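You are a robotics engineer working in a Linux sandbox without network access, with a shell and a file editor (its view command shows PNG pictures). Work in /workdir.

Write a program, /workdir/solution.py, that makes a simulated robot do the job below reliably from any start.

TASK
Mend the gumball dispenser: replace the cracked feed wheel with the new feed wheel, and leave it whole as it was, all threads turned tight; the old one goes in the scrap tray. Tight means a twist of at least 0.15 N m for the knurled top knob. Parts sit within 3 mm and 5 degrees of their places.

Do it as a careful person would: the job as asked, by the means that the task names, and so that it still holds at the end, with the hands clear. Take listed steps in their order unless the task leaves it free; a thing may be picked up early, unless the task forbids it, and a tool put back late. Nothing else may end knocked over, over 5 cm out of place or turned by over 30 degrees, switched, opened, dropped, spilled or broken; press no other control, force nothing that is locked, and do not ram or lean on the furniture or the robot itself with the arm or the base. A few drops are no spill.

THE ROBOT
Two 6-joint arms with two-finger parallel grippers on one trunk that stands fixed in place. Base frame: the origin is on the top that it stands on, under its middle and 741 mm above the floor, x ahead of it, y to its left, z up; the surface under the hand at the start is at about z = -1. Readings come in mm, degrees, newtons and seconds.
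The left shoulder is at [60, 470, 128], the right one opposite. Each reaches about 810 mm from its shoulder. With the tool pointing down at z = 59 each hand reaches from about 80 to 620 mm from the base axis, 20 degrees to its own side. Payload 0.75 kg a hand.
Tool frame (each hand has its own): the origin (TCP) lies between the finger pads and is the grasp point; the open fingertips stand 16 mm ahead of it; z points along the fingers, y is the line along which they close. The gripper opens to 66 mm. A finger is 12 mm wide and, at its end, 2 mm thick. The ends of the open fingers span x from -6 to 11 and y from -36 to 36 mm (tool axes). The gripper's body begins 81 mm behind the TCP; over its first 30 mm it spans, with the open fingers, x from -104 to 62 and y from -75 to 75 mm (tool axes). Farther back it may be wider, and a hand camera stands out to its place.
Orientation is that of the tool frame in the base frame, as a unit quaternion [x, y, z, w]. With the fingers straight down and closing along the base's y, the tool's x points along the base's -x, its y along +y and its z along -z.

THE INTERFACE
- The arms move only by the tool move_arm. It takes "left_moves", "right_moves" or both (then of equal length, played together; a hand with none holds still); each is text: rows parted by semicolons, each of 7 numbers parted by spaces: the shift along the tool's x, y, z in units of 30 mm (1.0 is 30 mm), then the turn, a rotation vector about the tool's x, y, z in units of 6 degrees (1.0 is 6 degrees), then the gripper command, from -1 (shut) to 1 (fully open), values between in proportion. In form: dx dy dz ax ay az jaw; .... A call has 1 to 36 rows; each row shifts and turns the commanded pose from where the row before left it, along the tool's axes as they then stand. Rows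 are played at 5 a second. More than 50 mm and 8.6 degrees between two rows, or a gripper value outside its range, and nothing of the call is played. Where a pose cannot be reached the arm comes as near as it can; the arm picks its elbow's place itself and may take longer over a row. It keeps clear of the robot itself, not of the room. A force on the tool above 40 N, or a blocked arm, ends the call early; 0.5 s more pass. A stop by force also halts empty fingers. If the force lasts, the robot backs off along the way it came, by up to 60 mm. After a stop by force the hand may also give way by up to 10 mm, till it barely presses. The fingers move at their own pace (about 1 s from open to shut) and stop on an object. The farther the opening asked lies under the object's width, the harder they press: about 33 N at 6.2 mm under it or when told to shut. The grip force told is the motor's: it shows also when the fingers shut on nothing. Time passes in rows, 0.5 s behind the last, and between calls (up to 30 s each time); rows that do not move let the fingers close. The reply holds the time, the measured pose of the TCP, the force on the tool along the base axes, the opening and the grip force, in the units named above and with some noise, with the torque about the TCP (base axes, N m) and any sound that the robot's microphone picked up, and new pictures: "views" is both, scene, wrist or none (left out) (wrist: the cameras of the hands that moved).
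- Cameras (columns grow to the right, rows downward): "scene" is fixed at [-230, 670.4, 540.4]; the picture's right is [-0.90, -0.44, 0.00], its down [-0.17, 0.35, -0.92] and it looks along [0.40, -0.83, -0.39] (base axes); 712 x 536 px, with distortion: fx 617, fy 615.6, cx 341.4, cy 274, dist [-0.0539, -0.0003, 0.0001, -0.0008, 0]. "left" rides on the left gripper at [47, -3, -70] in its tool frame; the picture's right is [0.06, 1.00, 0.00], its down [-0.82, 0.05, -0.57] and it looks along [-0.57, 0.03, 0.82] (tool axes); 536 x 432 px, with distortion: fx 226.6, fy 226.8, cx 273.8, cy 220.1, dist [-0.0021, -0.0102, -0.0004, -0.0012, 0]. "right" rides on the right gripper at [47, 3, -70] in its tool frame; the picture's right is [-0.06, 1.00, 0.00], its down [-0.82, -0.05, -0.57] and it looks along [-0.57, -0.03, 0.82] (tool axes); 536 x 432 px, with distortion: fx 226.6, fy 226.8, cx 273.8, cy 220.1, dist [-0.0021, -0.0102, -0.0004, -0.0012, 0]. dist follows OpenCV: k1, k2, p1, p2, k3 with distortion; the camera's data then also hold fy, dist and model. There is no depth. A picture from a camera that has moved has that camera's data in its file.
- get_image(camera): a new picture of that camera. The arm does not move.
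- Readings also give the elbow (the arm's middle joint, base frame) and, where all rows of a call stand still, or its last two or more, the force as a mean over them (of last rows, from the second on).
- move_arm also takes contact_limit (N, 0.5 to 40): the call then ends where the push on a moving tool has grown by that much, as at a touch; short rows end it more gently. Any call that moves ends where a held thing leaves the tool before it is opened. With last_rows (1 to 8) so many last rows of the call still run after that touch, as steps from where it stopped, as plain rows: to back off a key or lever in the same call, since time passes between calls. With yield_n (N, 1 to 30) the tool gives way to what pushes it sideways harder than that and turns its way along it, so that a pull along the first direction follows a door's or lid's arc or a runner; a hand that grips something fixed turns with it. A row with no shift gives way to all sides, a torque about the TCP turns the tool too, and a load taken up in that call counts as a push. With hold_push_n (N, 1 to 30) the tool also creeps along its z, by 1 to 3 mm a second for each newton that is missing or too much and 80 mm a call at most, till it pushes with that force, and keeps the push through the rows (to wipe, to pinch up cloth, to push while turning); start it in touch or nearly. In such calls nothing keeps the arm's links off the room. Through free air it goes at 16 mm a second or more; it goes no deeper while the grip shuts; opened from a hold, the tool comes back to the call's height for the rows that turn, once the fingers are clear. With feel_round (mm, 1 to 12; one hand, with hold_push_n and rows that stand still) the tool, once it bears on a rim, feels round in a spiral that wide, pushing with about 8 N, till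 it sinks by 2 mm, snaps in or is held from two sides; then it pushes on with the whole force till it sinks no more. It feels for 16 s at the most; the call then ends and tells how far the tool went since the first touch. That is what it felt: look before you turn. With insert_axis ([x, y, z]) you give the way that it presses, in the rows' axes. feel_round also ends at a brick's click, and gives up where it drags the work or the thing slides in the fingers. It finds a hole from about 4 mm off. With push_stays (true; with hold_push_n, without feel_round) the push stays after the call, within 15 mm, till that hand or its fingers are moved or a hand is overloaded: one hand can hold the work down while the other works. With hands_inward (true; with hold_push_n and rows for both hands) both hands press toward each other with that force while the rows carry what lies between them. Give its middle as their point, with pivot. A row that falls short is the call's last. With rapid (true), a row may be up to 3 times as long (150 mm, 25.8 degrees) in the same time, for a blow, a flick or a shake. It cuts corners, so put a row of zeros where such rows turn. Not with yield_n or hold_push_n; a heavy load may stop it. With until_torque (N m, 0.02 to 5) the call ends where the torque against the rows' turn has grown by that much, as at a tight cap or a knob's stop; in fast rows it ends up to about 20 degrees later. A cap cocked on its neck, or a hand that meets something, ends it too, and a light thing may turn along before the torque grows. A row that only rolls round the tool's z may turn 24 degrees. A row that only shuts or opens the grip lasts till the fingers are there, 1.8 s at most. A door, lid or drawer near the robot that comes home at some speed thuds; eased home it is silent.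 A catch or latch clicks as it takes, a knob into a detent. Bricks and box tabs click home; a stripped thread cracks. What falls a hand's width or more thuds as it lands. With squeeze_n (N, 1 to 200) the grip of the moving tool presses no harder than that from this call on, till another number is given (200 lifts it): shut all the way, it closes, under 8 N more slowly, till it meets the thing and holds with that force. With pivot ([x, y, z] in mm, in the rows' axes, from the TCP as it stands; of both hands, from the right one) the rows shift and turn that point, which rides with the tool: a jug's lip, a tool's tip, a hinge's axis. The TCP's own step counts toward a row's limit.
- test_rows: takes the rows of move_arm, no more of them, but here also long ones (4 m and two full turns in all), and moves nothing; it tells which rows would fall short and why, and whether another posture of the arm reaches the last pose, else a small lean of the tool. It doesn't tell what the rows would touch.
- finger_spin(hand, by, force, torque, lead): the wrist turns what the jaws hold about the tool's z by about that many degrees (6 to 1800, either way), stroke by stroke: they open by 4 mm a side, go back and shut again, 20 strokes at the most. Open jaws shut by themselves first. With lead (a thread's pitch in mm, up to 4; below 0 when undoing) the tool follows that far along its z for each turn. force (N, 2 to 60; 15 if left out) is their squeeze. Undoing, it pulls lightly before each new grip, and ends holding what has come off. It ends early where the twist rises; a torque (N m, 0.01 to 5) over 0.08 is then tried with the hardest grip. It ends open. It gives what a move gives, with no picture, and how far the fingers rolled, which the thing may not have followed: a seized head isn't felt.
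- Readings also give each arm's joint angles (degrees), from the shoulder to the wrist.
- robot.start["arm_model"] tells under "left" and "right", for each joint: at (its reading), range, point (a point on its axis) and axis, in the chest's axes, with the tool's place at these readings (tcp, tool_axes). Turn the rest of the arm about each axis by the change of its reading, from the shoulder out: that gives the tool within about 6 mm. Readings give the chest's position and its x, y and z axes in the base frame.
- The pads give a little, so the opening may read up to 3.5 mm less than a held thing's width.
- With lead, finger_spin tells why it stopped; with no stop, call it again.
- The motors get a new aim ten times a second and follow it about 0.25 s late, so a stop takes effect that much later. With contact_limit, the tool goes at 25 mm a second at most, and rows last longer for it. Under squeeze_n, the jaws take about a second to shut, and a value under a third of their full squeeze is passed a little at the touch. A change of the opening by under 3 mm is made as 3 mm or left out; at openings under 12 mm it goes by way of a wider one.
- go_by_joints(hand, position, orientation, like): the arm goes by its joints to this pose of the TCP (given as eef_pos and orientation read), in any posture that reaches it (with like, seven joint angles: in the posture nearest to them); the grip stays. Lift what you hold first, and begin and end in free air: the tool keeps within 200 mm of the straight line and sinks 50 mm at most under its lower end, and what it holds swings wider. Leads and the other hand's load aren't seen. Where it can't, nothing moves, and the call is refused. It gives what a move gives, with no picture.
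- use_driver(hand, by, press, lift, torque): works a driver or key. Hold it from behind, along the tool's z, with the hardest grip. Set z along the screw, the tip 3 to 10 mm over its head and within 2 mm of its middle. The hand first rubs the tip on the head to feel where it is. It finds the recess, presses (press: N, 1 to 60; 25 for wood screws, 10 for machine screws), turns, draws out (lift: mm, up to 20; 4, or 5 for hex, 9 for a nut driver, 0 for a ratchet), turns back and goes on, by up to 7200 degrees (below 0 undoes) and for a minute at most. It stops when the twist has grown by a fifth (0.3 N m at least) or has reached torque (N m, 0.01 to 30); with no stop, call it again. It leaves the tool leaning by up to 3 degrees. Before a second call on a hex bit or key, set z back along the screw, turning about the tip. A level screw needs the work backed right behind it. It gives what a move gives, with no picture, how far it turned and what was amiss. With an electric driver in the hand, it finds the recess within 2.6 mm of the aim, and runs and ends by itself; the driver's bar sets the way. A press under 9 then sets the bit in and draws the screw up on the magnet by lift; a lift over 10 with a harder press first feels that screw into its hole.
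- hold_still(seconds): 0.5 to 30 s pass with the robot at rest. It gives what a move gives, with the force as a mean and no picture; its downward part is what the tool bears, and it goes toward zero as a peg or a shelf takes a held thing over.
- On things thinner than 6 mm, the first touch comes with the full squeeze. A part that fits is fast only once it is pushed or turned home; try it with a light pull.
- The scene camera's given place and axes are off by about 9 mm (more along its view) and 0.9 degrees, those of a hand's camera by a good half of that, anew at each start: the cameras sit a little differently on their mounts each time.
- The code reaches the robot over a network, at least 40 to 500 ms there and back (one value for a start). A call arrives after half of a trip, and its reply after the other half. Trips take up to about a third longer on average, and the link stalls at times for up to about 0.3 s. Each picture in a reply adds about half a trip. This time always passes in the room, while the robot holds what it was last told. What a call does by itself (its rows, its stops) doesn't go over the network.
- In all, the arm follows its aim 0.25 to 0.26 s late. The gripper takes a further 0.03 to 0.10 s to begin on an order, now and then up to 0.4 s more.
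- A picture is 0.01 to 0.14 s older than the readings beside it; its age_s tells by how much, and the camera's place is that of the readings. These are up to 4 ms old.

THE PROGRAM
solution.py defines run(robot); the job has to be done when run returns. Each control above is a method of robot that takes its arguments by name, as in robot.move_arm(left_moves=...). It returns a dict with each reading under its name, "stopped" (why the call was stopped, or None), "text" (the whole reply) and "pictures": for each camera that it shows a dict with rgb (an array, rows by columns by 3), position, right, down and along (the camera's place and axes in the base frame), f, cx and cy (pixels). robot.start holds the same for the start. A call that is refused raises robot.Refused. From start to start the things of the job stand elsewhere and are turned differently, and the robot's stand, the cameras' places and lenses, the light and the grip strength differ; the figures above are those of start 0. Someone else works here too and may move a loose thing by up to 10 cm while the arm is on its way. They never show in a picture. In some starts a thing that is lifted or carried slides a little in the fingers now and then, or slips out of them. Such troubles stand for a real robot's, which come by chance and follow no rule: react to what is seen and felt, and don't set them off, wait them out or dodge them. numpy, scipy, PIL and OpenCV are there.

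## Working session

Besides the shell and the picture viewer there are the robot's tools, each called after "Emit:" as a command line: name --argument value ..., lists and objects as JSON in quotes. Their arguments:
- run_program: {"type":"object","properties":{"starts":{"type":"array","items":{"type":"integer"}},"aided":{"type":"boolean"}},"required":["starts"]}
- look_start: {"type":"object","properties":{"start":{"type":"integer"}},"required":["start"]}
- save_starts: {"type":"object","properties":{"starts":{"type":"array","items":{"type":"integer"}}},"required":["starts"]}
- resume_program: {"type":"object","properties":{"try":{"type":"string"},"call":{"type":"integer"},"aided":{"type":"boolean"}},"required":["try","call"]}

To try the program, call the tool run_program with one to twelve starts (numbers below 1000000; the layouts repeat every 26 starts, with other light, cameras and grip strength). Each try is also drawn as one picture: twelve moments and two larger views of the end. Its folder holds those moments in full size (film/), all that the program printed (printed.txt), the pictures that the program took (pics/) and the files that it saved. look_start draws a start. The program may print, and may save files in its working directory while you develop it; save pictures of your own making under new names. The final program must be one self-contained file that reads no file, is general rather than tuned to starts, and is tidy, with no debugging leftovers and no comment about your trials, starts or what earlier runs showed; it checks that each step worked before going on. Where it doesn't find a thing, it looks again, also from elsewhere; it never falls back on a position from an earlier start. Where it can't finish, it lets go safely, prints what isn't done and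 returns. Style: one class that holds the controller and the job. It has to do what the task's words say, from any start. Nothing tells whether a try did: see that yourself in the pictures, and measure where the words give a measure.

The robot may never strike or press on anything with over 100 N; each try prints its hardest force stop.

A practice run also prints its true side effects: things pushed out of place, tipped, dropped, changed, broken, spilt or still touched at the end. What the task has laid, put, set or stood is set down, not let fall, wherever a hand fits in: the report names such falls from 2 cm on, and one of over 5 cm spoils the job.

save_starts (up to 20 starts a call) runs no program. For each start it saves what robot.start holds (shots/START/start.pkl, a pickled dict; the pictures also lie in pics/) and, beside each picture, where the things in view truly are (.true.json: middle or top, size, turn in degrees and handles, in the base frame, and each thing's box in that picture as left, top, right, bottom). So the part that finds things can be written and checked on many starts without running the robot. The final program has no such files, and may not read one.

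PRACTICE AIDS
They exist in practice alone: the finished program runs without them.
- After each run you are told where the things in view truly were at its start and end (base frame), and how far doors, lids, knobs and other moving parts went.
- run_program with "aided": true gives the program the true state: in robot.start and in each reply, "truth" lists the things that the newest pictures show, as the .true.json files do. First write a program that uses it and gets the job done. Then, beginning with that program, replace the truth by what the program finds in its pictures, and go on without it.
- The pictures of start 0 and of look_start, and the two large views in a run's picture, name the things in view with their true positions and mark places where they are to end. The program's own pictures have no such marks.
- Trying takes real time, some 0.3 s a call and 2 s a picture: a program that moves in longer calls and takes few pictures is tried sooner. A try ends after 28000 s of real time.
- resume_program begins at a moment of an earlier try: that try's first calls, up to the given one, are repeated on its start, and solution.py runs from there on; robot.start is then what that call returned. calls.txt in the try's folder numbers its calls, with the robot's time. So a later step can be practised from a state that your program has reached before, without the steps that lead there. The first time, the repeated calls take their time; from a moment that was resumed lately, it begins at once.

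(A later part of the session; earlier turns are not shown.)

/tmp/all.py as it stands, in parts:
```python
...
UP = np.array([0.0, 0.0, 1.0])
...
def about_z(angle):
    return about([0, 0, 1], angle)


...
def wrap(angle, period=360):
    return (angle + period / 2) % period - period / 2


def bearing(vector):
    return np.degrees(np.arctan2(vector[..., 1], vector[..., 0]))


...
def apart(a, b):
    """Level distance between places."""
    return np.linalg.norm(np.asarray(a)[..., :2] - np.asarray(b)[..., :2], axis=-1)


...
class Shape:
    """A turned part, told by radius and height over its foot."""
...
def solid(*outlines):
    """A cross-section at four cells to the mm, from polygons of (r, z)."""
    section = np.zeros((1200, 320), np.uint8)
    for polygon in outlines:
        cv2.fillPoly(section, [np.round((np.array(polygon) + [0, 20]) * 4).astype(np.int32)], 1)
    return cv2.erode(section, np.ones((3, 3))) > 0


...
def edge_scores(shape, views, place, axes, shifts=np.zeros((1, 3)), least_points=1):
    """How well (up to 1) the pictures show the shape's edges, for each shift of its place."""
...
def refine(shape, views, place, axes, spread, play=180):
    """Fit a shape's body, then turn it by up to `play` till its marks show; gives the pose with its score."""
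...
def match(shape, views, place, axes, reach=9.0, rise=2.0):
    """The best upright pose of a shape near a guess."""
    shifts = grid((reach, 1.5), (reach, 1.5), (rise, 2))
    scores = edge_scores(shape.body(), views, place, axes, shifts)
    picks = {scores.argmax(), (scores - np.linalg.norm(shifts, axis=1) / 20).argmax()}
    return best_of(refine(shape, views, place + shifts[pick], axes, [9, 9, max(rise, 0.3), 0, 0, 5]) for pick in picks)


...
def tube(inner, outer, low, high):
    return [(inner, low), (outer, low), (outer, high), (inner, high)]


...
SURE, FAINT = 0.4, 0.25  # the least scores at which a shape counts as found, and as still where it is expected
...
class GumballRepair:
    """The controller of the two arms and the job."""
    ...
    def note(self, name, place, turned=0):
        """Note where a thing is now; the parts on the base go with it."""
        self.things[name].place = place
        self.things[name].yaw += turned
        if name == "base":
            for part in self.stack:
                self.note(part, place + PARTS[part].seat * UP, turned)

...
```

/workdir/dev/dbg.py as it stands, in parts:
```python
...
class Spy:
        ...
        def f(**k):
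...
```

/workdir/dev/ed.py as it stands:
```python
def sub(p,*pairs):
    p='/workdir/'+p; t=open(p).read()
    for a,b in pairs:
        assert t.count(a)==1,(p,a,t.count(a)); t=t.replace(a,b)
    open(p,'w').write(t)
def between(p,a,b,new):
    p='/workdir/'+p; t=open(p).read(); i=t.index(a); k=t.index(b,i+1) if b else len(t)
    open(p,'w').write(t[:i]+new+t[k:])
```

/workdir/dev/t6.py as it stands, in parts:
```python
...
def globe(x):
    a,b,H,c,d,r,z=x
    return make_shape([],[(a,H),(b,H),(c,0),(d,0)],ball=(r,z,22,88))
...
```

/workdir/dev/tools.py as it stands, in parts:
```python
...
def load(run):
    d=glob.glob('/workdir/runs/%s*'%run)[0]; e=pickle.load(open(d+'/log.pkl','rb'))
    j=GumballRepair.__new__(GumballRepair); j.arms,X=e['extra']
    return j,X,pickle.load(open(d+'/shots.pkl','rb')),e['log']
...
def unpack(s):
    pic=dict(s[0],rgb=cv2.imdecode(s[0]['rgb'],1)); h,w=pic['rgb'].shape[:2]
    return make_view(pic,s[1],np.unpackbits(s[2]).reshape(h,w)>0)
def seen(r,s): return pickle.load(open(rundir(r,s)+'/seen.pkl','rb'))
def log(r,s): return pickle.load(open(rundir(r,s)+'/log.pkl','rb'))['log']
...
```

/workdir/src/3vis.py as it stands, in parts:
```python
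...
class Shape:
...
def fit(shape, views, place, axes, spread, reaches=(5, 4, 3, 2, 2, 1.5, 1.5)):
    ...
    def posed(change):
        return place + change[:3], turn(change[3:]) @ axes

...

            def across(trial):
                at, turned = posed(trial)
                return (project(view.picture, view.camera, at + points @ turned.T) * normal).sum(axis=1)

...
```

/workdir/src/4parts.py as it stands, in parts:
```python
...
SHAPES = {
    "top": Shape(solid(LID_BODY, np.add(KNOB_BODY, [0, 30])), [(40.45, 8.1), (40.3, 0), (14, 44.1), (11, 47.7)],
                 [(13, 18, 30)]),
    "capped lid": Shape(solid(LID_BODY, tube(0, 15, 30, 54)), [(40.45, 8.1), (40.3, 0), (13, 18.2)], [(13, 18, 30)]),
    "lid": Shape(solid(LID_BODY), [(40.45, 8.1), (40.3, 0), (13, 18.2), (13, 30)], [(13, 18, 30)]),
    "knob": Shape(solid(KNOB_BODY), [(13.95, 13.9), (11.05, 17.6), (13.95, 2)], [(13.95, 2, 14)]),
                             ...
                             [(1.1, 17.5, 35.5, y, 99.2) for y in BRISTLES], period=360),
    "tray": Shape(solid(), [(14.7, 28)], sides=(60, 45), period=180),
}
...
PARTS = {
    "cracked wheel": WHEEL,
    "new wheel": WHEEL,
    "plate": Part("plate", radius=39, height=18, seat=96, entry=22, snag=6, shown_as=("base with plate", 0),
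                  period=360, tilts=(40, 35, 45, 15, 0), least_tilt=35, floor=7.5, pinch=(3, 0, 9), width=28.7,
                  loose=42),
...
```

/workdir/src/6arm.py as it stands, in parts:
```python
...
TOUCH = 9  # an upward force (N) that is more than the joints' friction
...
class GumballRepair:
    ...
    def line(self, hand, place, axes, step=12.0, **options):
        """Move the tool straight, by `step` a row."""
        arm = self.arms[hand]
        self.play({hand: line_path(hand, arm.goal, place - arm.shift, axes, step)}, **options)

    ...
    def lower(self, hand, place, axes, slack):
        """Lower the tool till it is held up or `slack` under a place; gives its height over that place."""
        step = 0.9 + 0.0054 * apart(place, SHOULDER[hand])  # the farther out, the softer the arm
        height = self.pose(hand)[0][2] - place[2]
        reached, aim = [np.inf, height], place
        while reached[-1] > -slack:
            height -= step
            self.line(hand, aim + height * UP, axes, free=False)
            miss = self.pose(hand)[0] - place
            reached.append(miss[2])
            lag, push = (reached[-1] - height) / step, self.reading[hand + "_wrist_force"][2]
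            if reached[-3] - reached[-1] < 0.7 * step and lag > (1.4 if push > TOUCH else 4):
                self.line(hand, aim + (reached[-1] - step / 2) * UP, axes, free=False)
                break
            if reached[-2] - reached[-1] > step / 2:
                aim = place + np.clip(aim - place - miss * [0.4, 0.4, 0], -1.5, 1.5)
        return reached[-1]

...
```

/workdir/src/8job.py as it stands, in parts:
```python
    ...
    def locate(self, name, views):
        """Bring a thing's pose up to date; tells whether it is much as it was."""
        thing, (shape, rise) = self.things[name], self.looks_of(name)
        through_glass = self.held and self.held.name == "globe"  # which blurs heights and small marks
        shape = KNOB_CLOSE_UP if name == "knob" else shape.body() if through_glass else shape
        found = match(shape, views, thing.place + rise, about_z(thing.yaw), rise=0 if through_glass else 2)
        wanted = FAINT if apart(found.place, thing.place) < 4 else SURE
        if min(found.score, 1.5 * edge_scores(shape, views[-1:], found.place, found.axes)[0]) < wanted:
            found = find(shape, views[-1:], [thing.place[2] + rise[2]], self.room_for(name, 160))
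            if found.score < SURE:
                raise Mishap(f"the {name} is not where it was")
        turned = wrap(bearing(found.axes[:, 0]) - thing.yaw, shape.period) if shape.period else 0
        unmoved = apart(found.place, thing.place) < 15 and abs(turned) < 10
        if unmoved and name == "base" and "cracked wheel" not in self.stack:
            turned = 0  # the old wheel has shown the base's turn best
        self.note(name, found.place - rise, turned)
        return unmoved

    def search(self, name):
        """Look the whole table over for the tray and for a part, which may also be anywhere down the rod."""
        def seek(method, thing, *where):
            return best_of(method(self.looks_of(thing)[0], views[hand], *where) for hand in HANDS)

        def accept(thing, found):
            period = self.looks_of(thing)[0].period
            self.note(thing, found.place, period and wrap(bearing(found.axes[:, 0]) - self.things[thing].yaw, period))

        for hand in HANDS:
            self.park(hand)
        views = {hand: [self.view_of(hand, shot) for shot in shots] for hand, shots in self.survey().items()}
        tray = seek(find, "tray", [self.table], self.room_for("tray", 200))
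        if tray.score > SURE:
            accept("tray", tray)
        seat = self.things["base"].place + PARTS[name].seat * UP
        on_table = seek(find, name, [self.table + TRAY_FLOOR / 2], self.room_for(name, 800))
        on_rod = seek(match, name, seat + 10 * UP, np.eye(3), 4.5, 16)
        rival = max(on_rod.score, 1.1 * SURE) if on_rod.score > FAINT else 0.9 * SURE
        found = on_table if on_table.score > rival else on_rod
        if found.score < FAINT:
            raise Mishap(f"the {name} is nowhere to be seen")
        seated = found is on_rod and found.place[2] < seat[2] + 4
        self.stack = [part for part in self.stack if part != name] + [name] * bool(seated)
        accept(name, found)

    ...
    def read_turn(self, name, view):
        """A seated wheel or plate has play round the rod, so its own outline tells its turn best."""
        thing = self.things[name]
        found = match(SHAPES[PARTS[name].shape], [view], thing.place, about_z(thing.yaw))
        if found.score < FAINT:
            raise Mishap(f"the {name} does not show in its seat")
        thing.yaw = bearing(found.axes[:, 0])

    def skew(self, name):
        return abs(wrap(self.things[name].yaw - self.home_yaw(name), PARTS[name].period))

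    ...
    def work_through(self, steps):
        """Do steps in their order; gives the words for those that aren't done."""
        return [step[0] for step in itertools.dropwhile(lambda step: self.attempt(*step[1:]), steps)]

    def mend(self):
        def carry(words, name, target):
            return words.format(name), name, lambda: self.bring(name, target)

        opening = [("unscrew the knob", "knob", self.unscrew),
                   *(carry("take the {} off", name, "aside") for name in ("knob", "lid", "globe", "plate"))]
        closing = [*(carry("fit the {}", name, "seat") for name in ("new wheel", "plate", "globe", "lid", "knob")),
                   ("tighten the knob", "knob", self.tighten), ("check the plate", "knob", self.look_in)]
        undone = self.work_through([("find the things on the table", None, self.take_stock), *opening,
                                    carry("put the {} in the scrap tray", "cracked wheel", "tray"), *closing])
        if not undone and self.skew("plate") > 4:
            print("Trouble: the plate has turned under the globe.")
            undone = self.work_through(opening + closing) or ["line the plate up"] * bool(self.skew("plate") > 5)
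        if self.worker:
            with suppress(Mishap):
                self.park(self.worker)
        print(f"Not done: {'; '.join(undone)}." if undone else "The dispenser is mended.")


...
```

View /tmp/m.png

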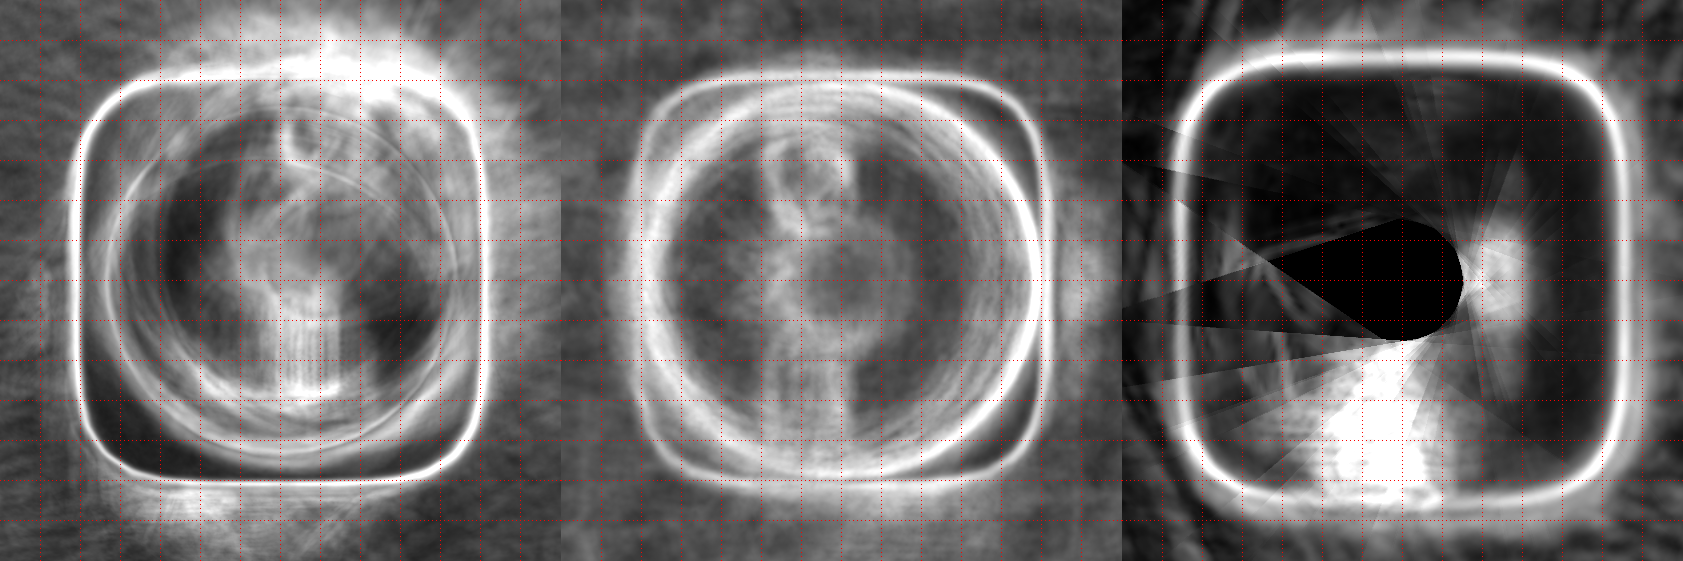

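```bash
cd /workdir && cat > dev/t33.py <<'E'
exec(open('/workdir/dev/tools.py').read())
import re
C=[([c[2]],*c[3:]) for c in pickle.load(open('/tmp/sides.pkl','rb')) if c[1]==0]; sets={'side':C}
for r in (26,28):
  for d in sorted(glob.glob('/workdir/runs/%03d_*'%r)):
    s=d.split('start')[1]; L=log(r,s); S=seen(r,s)
    for l in open(d+'/out.txt'):
        m=re.match(r'\[(\d+)\] \.*match#(\d+) base',l)
        if not m or 'yaw 0.00' in l or 'yaw -0.00' in l: continue
        nm,V,p,R=S[int(m[2])]; T={}
        for _,k,e in L[:int(m[1])]: T.update({t['name']:t for t in e.get('truth') or [] if 'centre' in t})
        sets.setdefault(nm+str(len(V)),[]).append(([unpack(v) for v in V],p,T['red machine base']['yaw']-90))
H=Shape(solid(tube(0,50,4,87),tube(0,44,87,102)),[(24.7,88),(29.5,1)],sides=(26,26),period=90)
for k,S in sets.items():
    F=[match(H,V,p,about_z(y+d),reach=3) for V,p,y in S for d in(-7,4)]; e=np.array([wrap(bearing(f.axes[:,0])-S[i//2][2]) for i,f in enumerate(F)])
    print(k,len(S),e.mean().round(2),e.std().round(2),np.sort(abs(e))[-5:],round(min(f.score for f in F),2),flush=True)
E
python3 dev/t33.py
```

```text
side 24 -0.73 1.6 [2.66 3.62 3.69 3.98 6.62] 0.56
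base with plate1 49 -0.64 2.29 [4.78 4.85 5.71 5.8  6.47] 0.49
base with plate2 16 -0.89 2.46 [4.24 4.25 4.29 4.32 6.13] 0.45
base with wheel1 36 -0.99 2.28 [5.5  5.6  5.9  6.2  6.82] 0.5
base2 18 -0.39 0.92 [1.26 1.58 1.94 2.78 2.94] 0.67
base with wheel2 32 -0.53 1.55 [3.29 3.33 3.98 4.13 7.34] 0.47
```

```bash
cd /workdir && python3 - <<'E'
t=open('dev/t33.py').read()
t=t.replace("for k,S in sets.items():","""def match(H,V,p,R,reach):
    R=max(R@about_z(np.arange(-45,45,2)),key=lambda A:edge_scores(H,V,p,A)[0])
    return refine(H,V,p,R,[2,2,1,0,0,5])
for k,S in sets.items():""").replace("for d in(-7,4)","for d in(-7,)").replace("i//2","i")
open('dev/t33.py','w').write(t)
E
python3 dev/t33.py
```

```text
side 24 -0.15 0.88 [1.43 1.55 1.6  1.61 1.9 ] 0.59
base with plate1 49 -0.34 0.55 [1.15 1.2  1.34 1.37 1.47] 0.61
base with plate2 16 -0.21 0.55 [0.55 0.61 0.9  1.   1.55] 0.62
base with wheel1 36 -0.28 0.59 [1.13 1.17 1.22 1.39 1.78] 0.53
base2 18 -0.21 0.54 [0.67 0.77 1.02 1.04 1.17] 0.72
base with wheel2 32 -0.17 0.54 [0.75 0.86 0.87 1.57 1.64] 0.52
```

```bash
cd /workdir && python3 - <<'E'
exec(open('/workdir/dev/ed.py').read())
sub('src/4parts.py',('''    "tray": Shape(solid()''','''    "housing": Shape(solid(tube(0, 50, 4, 87), tube(0, 44, 87, 102)), [(24.7, 88), (29.5, 1)], sides=(26, 26)),
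    "tray": Shape(solid()'''))
sub('src/8job.py',("""        found = match(shape, views, thing.place + rise, about_z(thing.yaw), rise=0 if through_glass else 2)
""","""        marked = self.stack[-1] if name == "base" and "new wheel" in self.stack else name  # whose turn it shows
        yaw = self.things[marked].yaw
        found = match(shape, views, thing.place + rise, about_z(yaw), rise=0 if through_glass else 2)
"""))
between('src/8job.py',"        turned = wrap(bearing(found.axes[:, 0]) - thing.yaw","    def search(",'''        moved = apart(found.place, thing.place)
        turned = wrap(bearing(found.axes[:, 0]) - yaw, shape.period) if shape.period else 0
        self.note(name, found.place - rise)
        self.note(marked, self.things[marked].place, turned)
        if name == "base" and shape.period:
            self.read_housing(views, thing.place)
        return moved < 15 and abs(turned) < 10

    def read_housing(self, views, place):
        """Within a quarter turn, the base's square housing tells its yaw best."""
        base, shape = self.things["base"], SHAPES["housing"]
        guess = max(about_z(base.yaw + np.arange(-44, 45, 2)), key=lambda axes: edge_scores(shape, views, place, axes))
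        found = refine(shape, views, place, guess, [2, 2, 1, 0, 0, 5])
        if found.score > SURE:
            base.yaw = bearing(found.axes[:, 0])

''')
sub('src/8job.py',("""        thing.yaw = bearing(found.axes[:, 0])

    def skew""","""        thing.yaw = bearing(found.axes[:, 0])
        self.read_housing([view], found.place - PARTS[name].seat * UP)

    def skew"""))
E
cat > /tmp/a.py <<'E'
exec(open('/workdir/dev/tools.py').read())
j=GumballRepair.__new__(GumballRepair); e=[]
for s,t,v,p,y in pickle.load(open('/tmp/sides.pkl','rb')):
    if t or abs(wrap(bearing(p-v.camera[0])-y))>135: continue
    j.things={'base':SimpleNamespace(place=p,yaw=y+3),'plate':SimpleNamespace(place=p+96*UP+[2,-2,1],yaw=y-3)}
    j.read_turn('plate',v); e.append([wrap(j.things['plate'].yaw-y),wrap(j.things['base'].yaw-y)])
e=np.array(e); print(e.T,(e[:,0]-e[:,1]).mean(),(e[:,0]-e[:,1]).std())
E
python3 /tmp/a.py; ls runs/027_start104/pics | grep png | sed -n '26,36p' | tr '\n' ' '; sed -n '101,127p' runs/027_start104/calls.txt | awk '{printf "%s:%s ",$1,$2}'
cat > solution.py <<'E'
def run(robot):
    print("\n".join(l for l in robot.start["text"].split("\n") if l.startswith("right")))
E
```

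```text
[[ 0.16 -0.14 -0.54  0.12 -0.51  1.06  1.39  1.6   1.4  -0.41 -0.56  0.95  0.99 -0.05 -0.17 -0.15 -0.29 -0.4 ]
 [-1.08 -1.59  0.19  0.15 -0.06  0.64  1.49  1.24 -0.54 -0.53  0.21  0.37 -0.95  0.78  1.77 -0.17  0.15 -1.57]] 0.2196286160026154 1.0076491077341632
033_left.png 033_right.png 039_right.png 041_right.png 1001_right.png 1006_right.png 1008_right.png 1016_right.png 1017_right.png 1019_right.png 1021_right.png 101:227.6 102:235.6 103:239.2 104:240.0 105:241.3 106:242.2 107:243.5 108:245.3 109:246.5 110:247.7 111:249.4 112:250.3 113:258.3 114:261.7 115:262.5 116:264.4 117:265.2 118:266.1 119:266.9 120:267.7 121:268.5 122:269.3 123:270.3 124:271.1 125:271.9 126:272.7 127:273.8 
```

Emit:
resume_program --try "027_start104" --call 126 --aided true

```text
start 104: the program ran to its end; ended at 273 s after 0 calls; force stops 0; side effects: gum knob is still touched; picture: runs/029_start104/film.png
truly, at the start (base frame, mm): red machine base middle [160.0, -12.0, 105.0], turned -114.0 degrees; new feed wheel middle [148.0, -211.0, 6.0], turned 23.0 degrees; brush plate middle [162.0, -13.0, 96.0], turned -114.0 degrees; gumball globe middle [162.0, -13.0, 133.0], turned -114.0 degrees; globe lid middle [162.0, -13.0, 196.0], turned -114.0 degrees; knurled top knob middle [162.0, -13.0, 220.0], turned -114.0 degrees; cracked feed wheel middle [162.0, -13.0, 94.0], turned -114.0 degrees; scrap tray top [202.0, 184.0, -5.0], turned -27.0 degrees; scrap tray middle [202.0, 184.0, 5.0], turned -117.0 degrees; gumball refill jar middle [481.0, 355.0, 56.0], turned -85.0 degrees; leaflet middle [464.0, -333.0, 124.0], turned -85.0 degrees
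truly, at the end (base frame, mm): red machine base middle [160.0, -12.0, 105.0], turned -114.0 degrees; new feed wheel middle [148.0, -211.0, 6.0], turned 23.0 degrees; brush plate middle [162.0, -13.0, 96.0], turned -114.0 degrees; gumball globe middle [162.0, -13.0, 133.0], turned -114.0 degrees; globe lid middle [162.0, -14.0, 196.0], turned -114.0 degrees; knurled top knob middle [267.0, -350.0, 0.0], turned 44.0 degrees; cracked feed wheel middle [162.0, -13.0, 94.0], turned -114.0 degrees; scrap tray top [202.0, 184.0, -5.0], turned -27.0 degrees; leaflet middle [464.0, -333.0, 124.0], turned -85.0 degrees; gumball refill jar middle [481.0, 355.0, 56.0], turned -85.0 degrees; scrap tray middle [202.0, 184.0, 5.0], turned -117.0 degrees
right_eef_pos: [266.3, -349.7, 7.6]
right_orientation: [0.58, 0.814, 0.018, 0.003]
right_wrist_force: [-6.3, -2.7, 34.4]
right_torque: [-0.06, 0.15, 0.08]
right_width: 26.9
right_grasp_force: 33.4
right_joint angles: [29.8, -5.0, 0.0, 143.6, 0.9, 39.3, 99.9]
right_elbow: [89.0, -453.9, 432.2]
right joints allow a turn about the tool's z of: [70.0, -270.0]
```

```bash
cd /workdir && cat > /tmp/a.py <<'E'
import re,glob
import numpy as np
M=[]
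for f in sorted(glob.glob('/workdir/runs/02[368]_*/out.txt')):
    key=''
    for l in open(f):
        m=re.search(r'STATE (\w+)',l)
        if m: key=m[1]
        m=re.search(r'lower (\S+) .*lag \S+ (\[.*?\]) F \((.*?)\)',l)
        if m:
            F=list(map(int,m[3].split())); M.append(max(F))
            if max(F)>=27 or max(F[:-2] or [0])>=17: print(f.split('/')[-2][4:],key,m[1],m[2],F)
print(len(M),np.percentile(M,[50,90,99]))
E
python3 /tmp/a.py | tr -s ' ' | tail -40
```

```text
start10 knob_aside -0.71 [0.5 2.1 3.8 1.4] [4, 3, 17, 22, -5]
start10 lid_aside -0.94 [0.2 2.4 4.1 1.7] [3, 4, 18, 22, -4]
start10 plate_aside -0.17 [0.9 3.1 5.2 1.1] [3, 11, 17, 21, -1]
start12 knob_aside -1.19 [0.2 1.9 3. 1.7] [4, 4, 18, 20, -5]
start14 lid_aside -0.65 [0.2 1.8 3.9 1.2] [4, 3, 17, 23, -4]
start14 lid_seat -0.00 [2.7 5.7 8.5 5.3] [3, 15, 17, 19, -6]
start2 knob_aside -2.70 [0.8 2.4 3.8 1.3] [4, 11, 22, 24, -5]
start2 lid_aside -1.91 [1. 2.8 4. 0.9] [4, 8, 24, 26, -6]
start17 plate_aside 1.20 [1.1 2.6 4.6 0.9] [3, 8, 20, 24, -1]
start19 knob_aside 0.57 [1.2 2.8 4.6 1.4] [4, 9, 18, 24, -6]
start22 knob_aside 0.15 [0.8 3. 4.8 1.8] [4, 10, 19, 21, -5]
start22 plate_aside 1.79 [0.4 2.6 4.9 0.8] [3, 9, 17, 21, 0]
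start24 knob_aside -0.50 [1. 2.7 4.3 2.1] [7, 15, 22, 27, -3]
start25 knob_aside -1.72 [1.6 3. 4.8 1. ] [4, 10, 19, 24, -5]
start104 knob_aside -3.46 [2.2 3.7 5.3 1.5] [17, 20, 20, 26, -1]
start104 plate_aside -0.30 [0.5 2.7 3.7 1. ] [3, 9, 17, 19, -2]
start104 knob_aside -4.08 [2.6 4.2 6.3 1.6] [18, 16, 26, 35, -5]
start321 knob_aside -0.15 [2. 3.7 5. 1. ] [4, 12, 23, 23, -6]
377 [12. 19. 26.]
```

```bash
cd /workdir && python3 - <<'E'
exec(open('/workdir/dev/ed.py').read())
sub('src/6arm.py',("""            if reached[-3] - reached[-1] < 0.7 * step and lag > (1.4 if push > TOUCH else 4):
                self.line(hand, aim + (reached[-1] - step / 2) * UP, axes, free=False)
""","""            if push > 2 * TOUCH or reached[-3] - reached[-1] < 0.7 * step and lag > (1.4 if push > TOUCH else 4):
                self.line(hand, aim + max(reached[-1] - step / 2, height + step) * UP, axes, free=False)
"""))
sub('src/8job.py',("""        if not undone and self.skew("plate") > 4:
            print("Trouble: the plate has turned under the globe.")
            undone = self.work_through(opening + closing) or ["line the plate up"] * bool(self.skew("plate") > 5)
""","""        for limit in (3.5, 3.5, 4, 5):
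            if not undone and self.skew("plate") > limit:
                print("Trouble: the plate has turned under the globe.")
                undone = self.work_through(opening + closing) if limit < 5 else ["line the plate up"]
"""))
sub('src/3vis.py',("            def across(trial):\n                at, turned = posed(trial)","            def across(other):\n                at, turned = posed(other)"))
E
python3 dev/build.py e12
```

```text
(no output)
```

Emit:
run_program --starts '[245,216,104,433,161,300]' --aided true

```text
start 245: the program ran to its end; ended at 1324 s after 481 calls; force stops 0; side effects: none; picture: runs/030_start245/film.png
truly, at the start (base frame, mm): red machine base middle [5.0, 134.0, 108.0], turned -98.0 degrees; new feed wheel middle [114.0, -179.0, 9.0], turned -12.0 degrees; brush plate middle [8.0, 134.0, 99.0], turned -98.0 degrees; gumball globe middle [8.0, 134.0, 136.0], turned -98.0 degrees; globe lid middle [8.0, 134.0, 199.0], turned -98.0 degrees; knurled top knob middle [8.0, 134.0, 223.0], turned -98.0 degrees; cracked feed wheel middle [8.0, 134.0, 97.0], turned -98.0 degrees; scrap tray top [52.0, 287.0, -2.0], turned -8.0 degrees; gumball refill jar middle [421.0, 487.0, 59.0], turned -94.0 degrees; leaflet middle [310.0, -267.0, 127.0], turned -84.0 degrees
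truly, at the end (base frame, mm): red machine base middle [5.0, 134.0, 108.0], turned -98.0 degrees; new feed wheel middle [114.0, -179.0, 9.0], turned -12.0 degrees; brush plate middle [8.0, 134.0, 99.0], turned -59.0 degrees; gumball globe middle [282.0, 350.0, 48.0], turned -118.0 degrees; globe lid middle [396.0, 155.0, 9.0], turned -107.0 degrees; knurled top knob middle [311.0, 237.0, 3.0], turned 52.0 degrees; cracked feed wheel middle [7.0, 133.0, 97.0], turned -101.0 degrees; scrap tray top [52.0, 287.0, -2.0], turned -8.0 degrees; gumball refill jar middle [421.0, 487.0, 59.0], turned -94.0 degrees; leaflet middle [310.0, -267.0, 127.0], turned -84.0 degrees; scrap tray middle [52.0, 287.0, 8.0], turned -98.0 degrees
Trouble: the arm stopped short: stopped in row 8 (left hand): the held thing left the tool; the commanded pose is now the measured one.
Trouble: the plate does not stay in one place.
Trouble: the plate does not stay in one place.
Trouble: the plate does not stay in one place.
Trouble: the plate does not stay in one place.
Trouble: the plate does not stay in one place.
Not done: take the plate off; put the cracked wheel in the scrap tray; fit the new wheel; fit the plate; fit the globe; fit the lid; fit the knob; tighten the knob; check the plate.

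start 216: the program ran to its end; ended at 2315 s after 1239 calls; force stops 0; side effects: none; picture: runs/030_start216/film.png
truly, at the start (base frame, mm): red machine base middle [208.0, -100.0, 105.0], turned -76.0 degrees; new feed wheel middle [57.0, -246.0, 6.0], turned -47.0 degrees; brush plate middle [210.0, -99.0, 96.0], turned -76.0 degrees; gumball globe middle [210.0, -99.0, 133.0], turned -76.0 degrees; globe lid middle [210.0, -99.0, 196.0], turned -76.0 degrees; knurled top knob middle [210.0, -99.0, 219.0], turned -76.0 degrees; cracked feed wheel middle [210.0, -99.0, 94.0], turned -76.0 degrees; scrap tray top [104.0, 125.0, -5.0], turned 1.0 degrees; leaflet middle [404.0, -495.0, 123.0], turned -101.0 degrees; gumball refill jar middle [493.0, 295.0, 56.0], turned -91.0 degrees
truly, at the end (base frame, mm): red machine base middle [209.0, -102.0, 105.0], turned -78.0 degrees; new feed wheel middle [211.0, -101.0, 94.0], turned -81.0 degrees; brush plate middle [211.0, -101.0, 96.0], turned -79.0 degrees; gumball globe middle [211.0, -102.0, 133.0], turned -79.0 degrees; globe lid middle [211.0, -101.0, 195.0], turned -78.0 degrees; knurled top knob middle [211.0, -102.0, 219.0], turned 38.0 degrees; cracked feed wheel middle [104.0, 124.0, 10.0], turned 152.0 degrees; scrap tray top [104.0, 125.0, -5.0], turned 1.0 degrees; leaflet middle [404.0, -495.0, 123.0], turned -101.0 degrees; gumball refill jar middle [493.0, 295.0, 56.0], turned -91.0 degrees
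Trouble: the plate has turned under the globe.
Trouble: the plate is not in line with the outlet.
The dispenser is mended.

start 104: the program ran to its end; ended at 1222 s after 693 calls; force stops 0; side effects: none; picture: runs/030_start104/film.png
truly, at the start (base frame, mm): red machine base middle [160.0, -12.0, 105.0], turned -114.0 degrees; new feed wheel middle [148.0, -211.0, 6.0], turned 23.0 degrees; brush plate middle [162.0, -13.0, 96.0], turned -114.0 degrees; gumball globe middle [162.0, -13.0, 133.0], turned -114.0 degrees; globe lid middle [162.0, -13.0, 196.0], turned -114.0 degrees; knurled top knob middle [162.0, -13.0, 220.0], turned -114.0 degrees; cracked feed wheel middle [162.0, -13.0, 94.0], turned -114.0 degrees; scrap tray top [202.0, 184.0, -5.0], turned -27.0 degrees; scrap tray middle [202.0, 184.0, 5.0], turned -117.0 degrees; gumball refill jar middle [481.0, 355.0, 56.0], turned -85.0 degrees; leaflet middle [464.0, -333.0, 124.0], turned -85.0 degrees
truly, at the end (base frame, mm): red machine base middle [158.0, -11.0, 105.0], turned -114.0 degrees; new feed wheel middle [160.0, -13.0, 94.0], turned 4.0 degrees; brush plate middle [161.0, -13.0, 96.0], turned -114.0 degrees; gumball globe middle [160.0, -12.0, 133.0], turned -114.0 degrees; globe lid middle [160.0, -13.0, 196.0], turned -102.0 degrees; knurled top knob middle [161.0, -12.0, 220.0], turned -163.0 degrees; cracked feed wheel middle [202.0, 183.0, 10.0], turned -155.0 degrees; scrap tray top [202.0, 183.0, -5.0], turned -27.0 degrees; leaflet middle [464.0, -333.0, 124.0], turned -85.0 degrees; gumball refill jar middle [481.0, 355.0, 56.0], turned -85.0 degrees; scrap tray middle [202.0, 183.0, 5.0], turned -117.0 degrees
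The dispenser is mended.

start 433: the program ran to its end; ended at 1334 s after 676 calls; force stops 0; side effects: none; picture: runs/030_start433/film.png
truly, at the start (base frame, mm): red machine base middle [144.0, -116.0, 111.0], turned -80.0 degrees; new feed wheel middle [108.0, -312.0, 12.0], turned -125.0 degrees; brush plate middle [146.0, -116.0, 102.0], turned -80.0 degrees; gumball globe middle [146.0, -116.0, 139.0], turned -80.0 degrees; globe lid middle [146.0, -116.0, 202.0], turned -80.0 degrees; knurled top knob middle [146.0, -116.0, 226.0], turned -80.0 degrees; cracked feed wheel middle [146.0, -116.0, 100.0], turned -80.0 degrees; gumball refill jar middle [418.0, 333.0, 62.0], turned -84.0 degrees; leaflet middle [457.0, -469.0, 129.0], turned -76.0 degrees
truly, at the end (base frame, mm): red machine base middle [144.0, -116.0, 111.0], turned -80.0 degrees; new feed wheel middle [147.0, -116.0, 100.0], turned 39.0 degrees; brush plate middle [147.0, -116.0, 102.0], turned -80.0 degrees; gumball globe middle [145.0, -116.0, 139.0], turned -80.0 degrees; globe lid middle [146.0, -116.0, 202.0], turned -79.0 degrees; knurled top knob middle [146.0, -116.0, 226.0], turned -149.0 degrees; cracked feed wheel middle [44.0, 199.0, 16.0], turned 171.0 degrees; leaflet middle [457.0, -469.0, 129.0], turned -76.0 degrees; gumball refill jar middle [418.0, 333.0, 62.0], turned -84.0 degrees
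The dispenser is mended.

start 161: the program ran to its end; ended at 1242 s after 651 calls; force stops 0; side effects: none; picture: runs/030_start161/film.png
truly, at the start (base frame, mm): red machine base middle [306.0, -23.0, 106.0], turned -24.0 degrees; new feed wheel middle [90.0, -284.0, 6.0], turned -130.0 degrees; brush plate middle [307.0, -21.0, 96.0], turned -24.0 degrees; gumball globe middle [307.0, -21.0, 133.0], turned -24.0 degrees; globe lid middle [307.0, -21.0, 196.0], turned -24.0 degrees; knurled top knob middle [307.0, -21.0, 220.0], turned -24.0 degrees; cracked feed wheel middle [307.0, -21.0, 94.0], turned -24.0 degrees; scrap tray top [61.0, 179.0, -5.0], turned -20.0 degrees; scrap tray middle [61.0, 179.0, 5.0], turned -110.0 degrees; gumball refill jar middle [481.0, 346.0, 56.0], turned -86.0 degrees
truly, at the end (base frame, mm): red machine base middle [304.0, -23.0, 106.0], turned -24.0 degrees; new feed wheel middle [306.0, -20.0, 94.0], turned -25.0 degrees; brush plate middle [305.0, -19.0, 96.0], turned -23.0 degrees; gumball globe middle [305.0, -21.0, 133.0], turned -24.0 degrees; globe lid middle [305.0, -20.0, 196.0], turned -37.0 degrees; knurled top knob middle [305.0, -20.0, 220.0], turned 11.0 degrees; cracked feed wheel middle [61.0, 180.0, 10.0], turned 155.0 degrees; scrap tray top [61.0, 179.0, -5.0], turned -20.0 degrees; leaflet middle [493.0, -444.0, 124.0], turned -99.0 degrees; gumball refill jar middle [481.0, 346.0, 56.0], turned -86.0 degrees
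The dispenser is mended.

start 300: the program ran to its end; ended at 1149 s after 641 calls; force stops 0; side effects: none; picture: runs/030_start300/film.png
truly, at the start (base frame, mm): red machine base middle [261.0, -152.0, 111.0], turned -131.0 degrees; new feed wheel middle [115.0, -278.0, 12.0], turned -111.0 degrees; brush plate middle [263.0, -153.0, 102.0], turned -131.0 degrees; gumball globe middle [263.0, -153.0, 139.0], turned -131.0 degrees; globe lid middle [263.0, -153.0, 202.0], turned -131.0 degrees; knurled top knob middle [263.0, -153.0, 226.0], turned -131.0 degrees; cracked feed wheel middle [263.0, -153.0, 100.0], turned -131.0 degrees; scrap tray top [211.0, 159.0, 1.0], turned -21.0 degrees; gumball refill jar middle [459.0, 382.0, 62.0], turned -83.0 degrees; leaflet middle [510.0, -389.0, 130.0], turned -81.0 degrees
truly, at the end (base frame, mm): red machine base middle [261.0, -152.0, 111.0], turned -131.0 degrees; new feed wheel middle [263.0, -153.0, 100.0], turned -131.0 degrees; brush plate middle [263.0, -153.0, 102.0], turned -131.0 degrees; gumball globe middle [264.0, -155.0, 139.0], turned -130.0 degrees; globe lid middle [263.0, -154.0, 202.0], turned -126.0 degrees; knurled top knob middle [263.0, -154.0, 226.0], turned -145.0 degrees; cracked feed wheel middle [214.0, 162.0, 16.0], turned -27.0 degrees; scrap tray top [211.0, 159.0, 1.0], turned -21.0 degrees; gumball refill jar middle [459.0, 382.0, 62.0], turned -83.0 degrees; leaflet middle [510.0, -389.0, 130.0], turned -81.0 degrees; scrap tray middle [211.0, 159.0, 11.0], turned -111.0 degrees
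The dispenser is mended.
```

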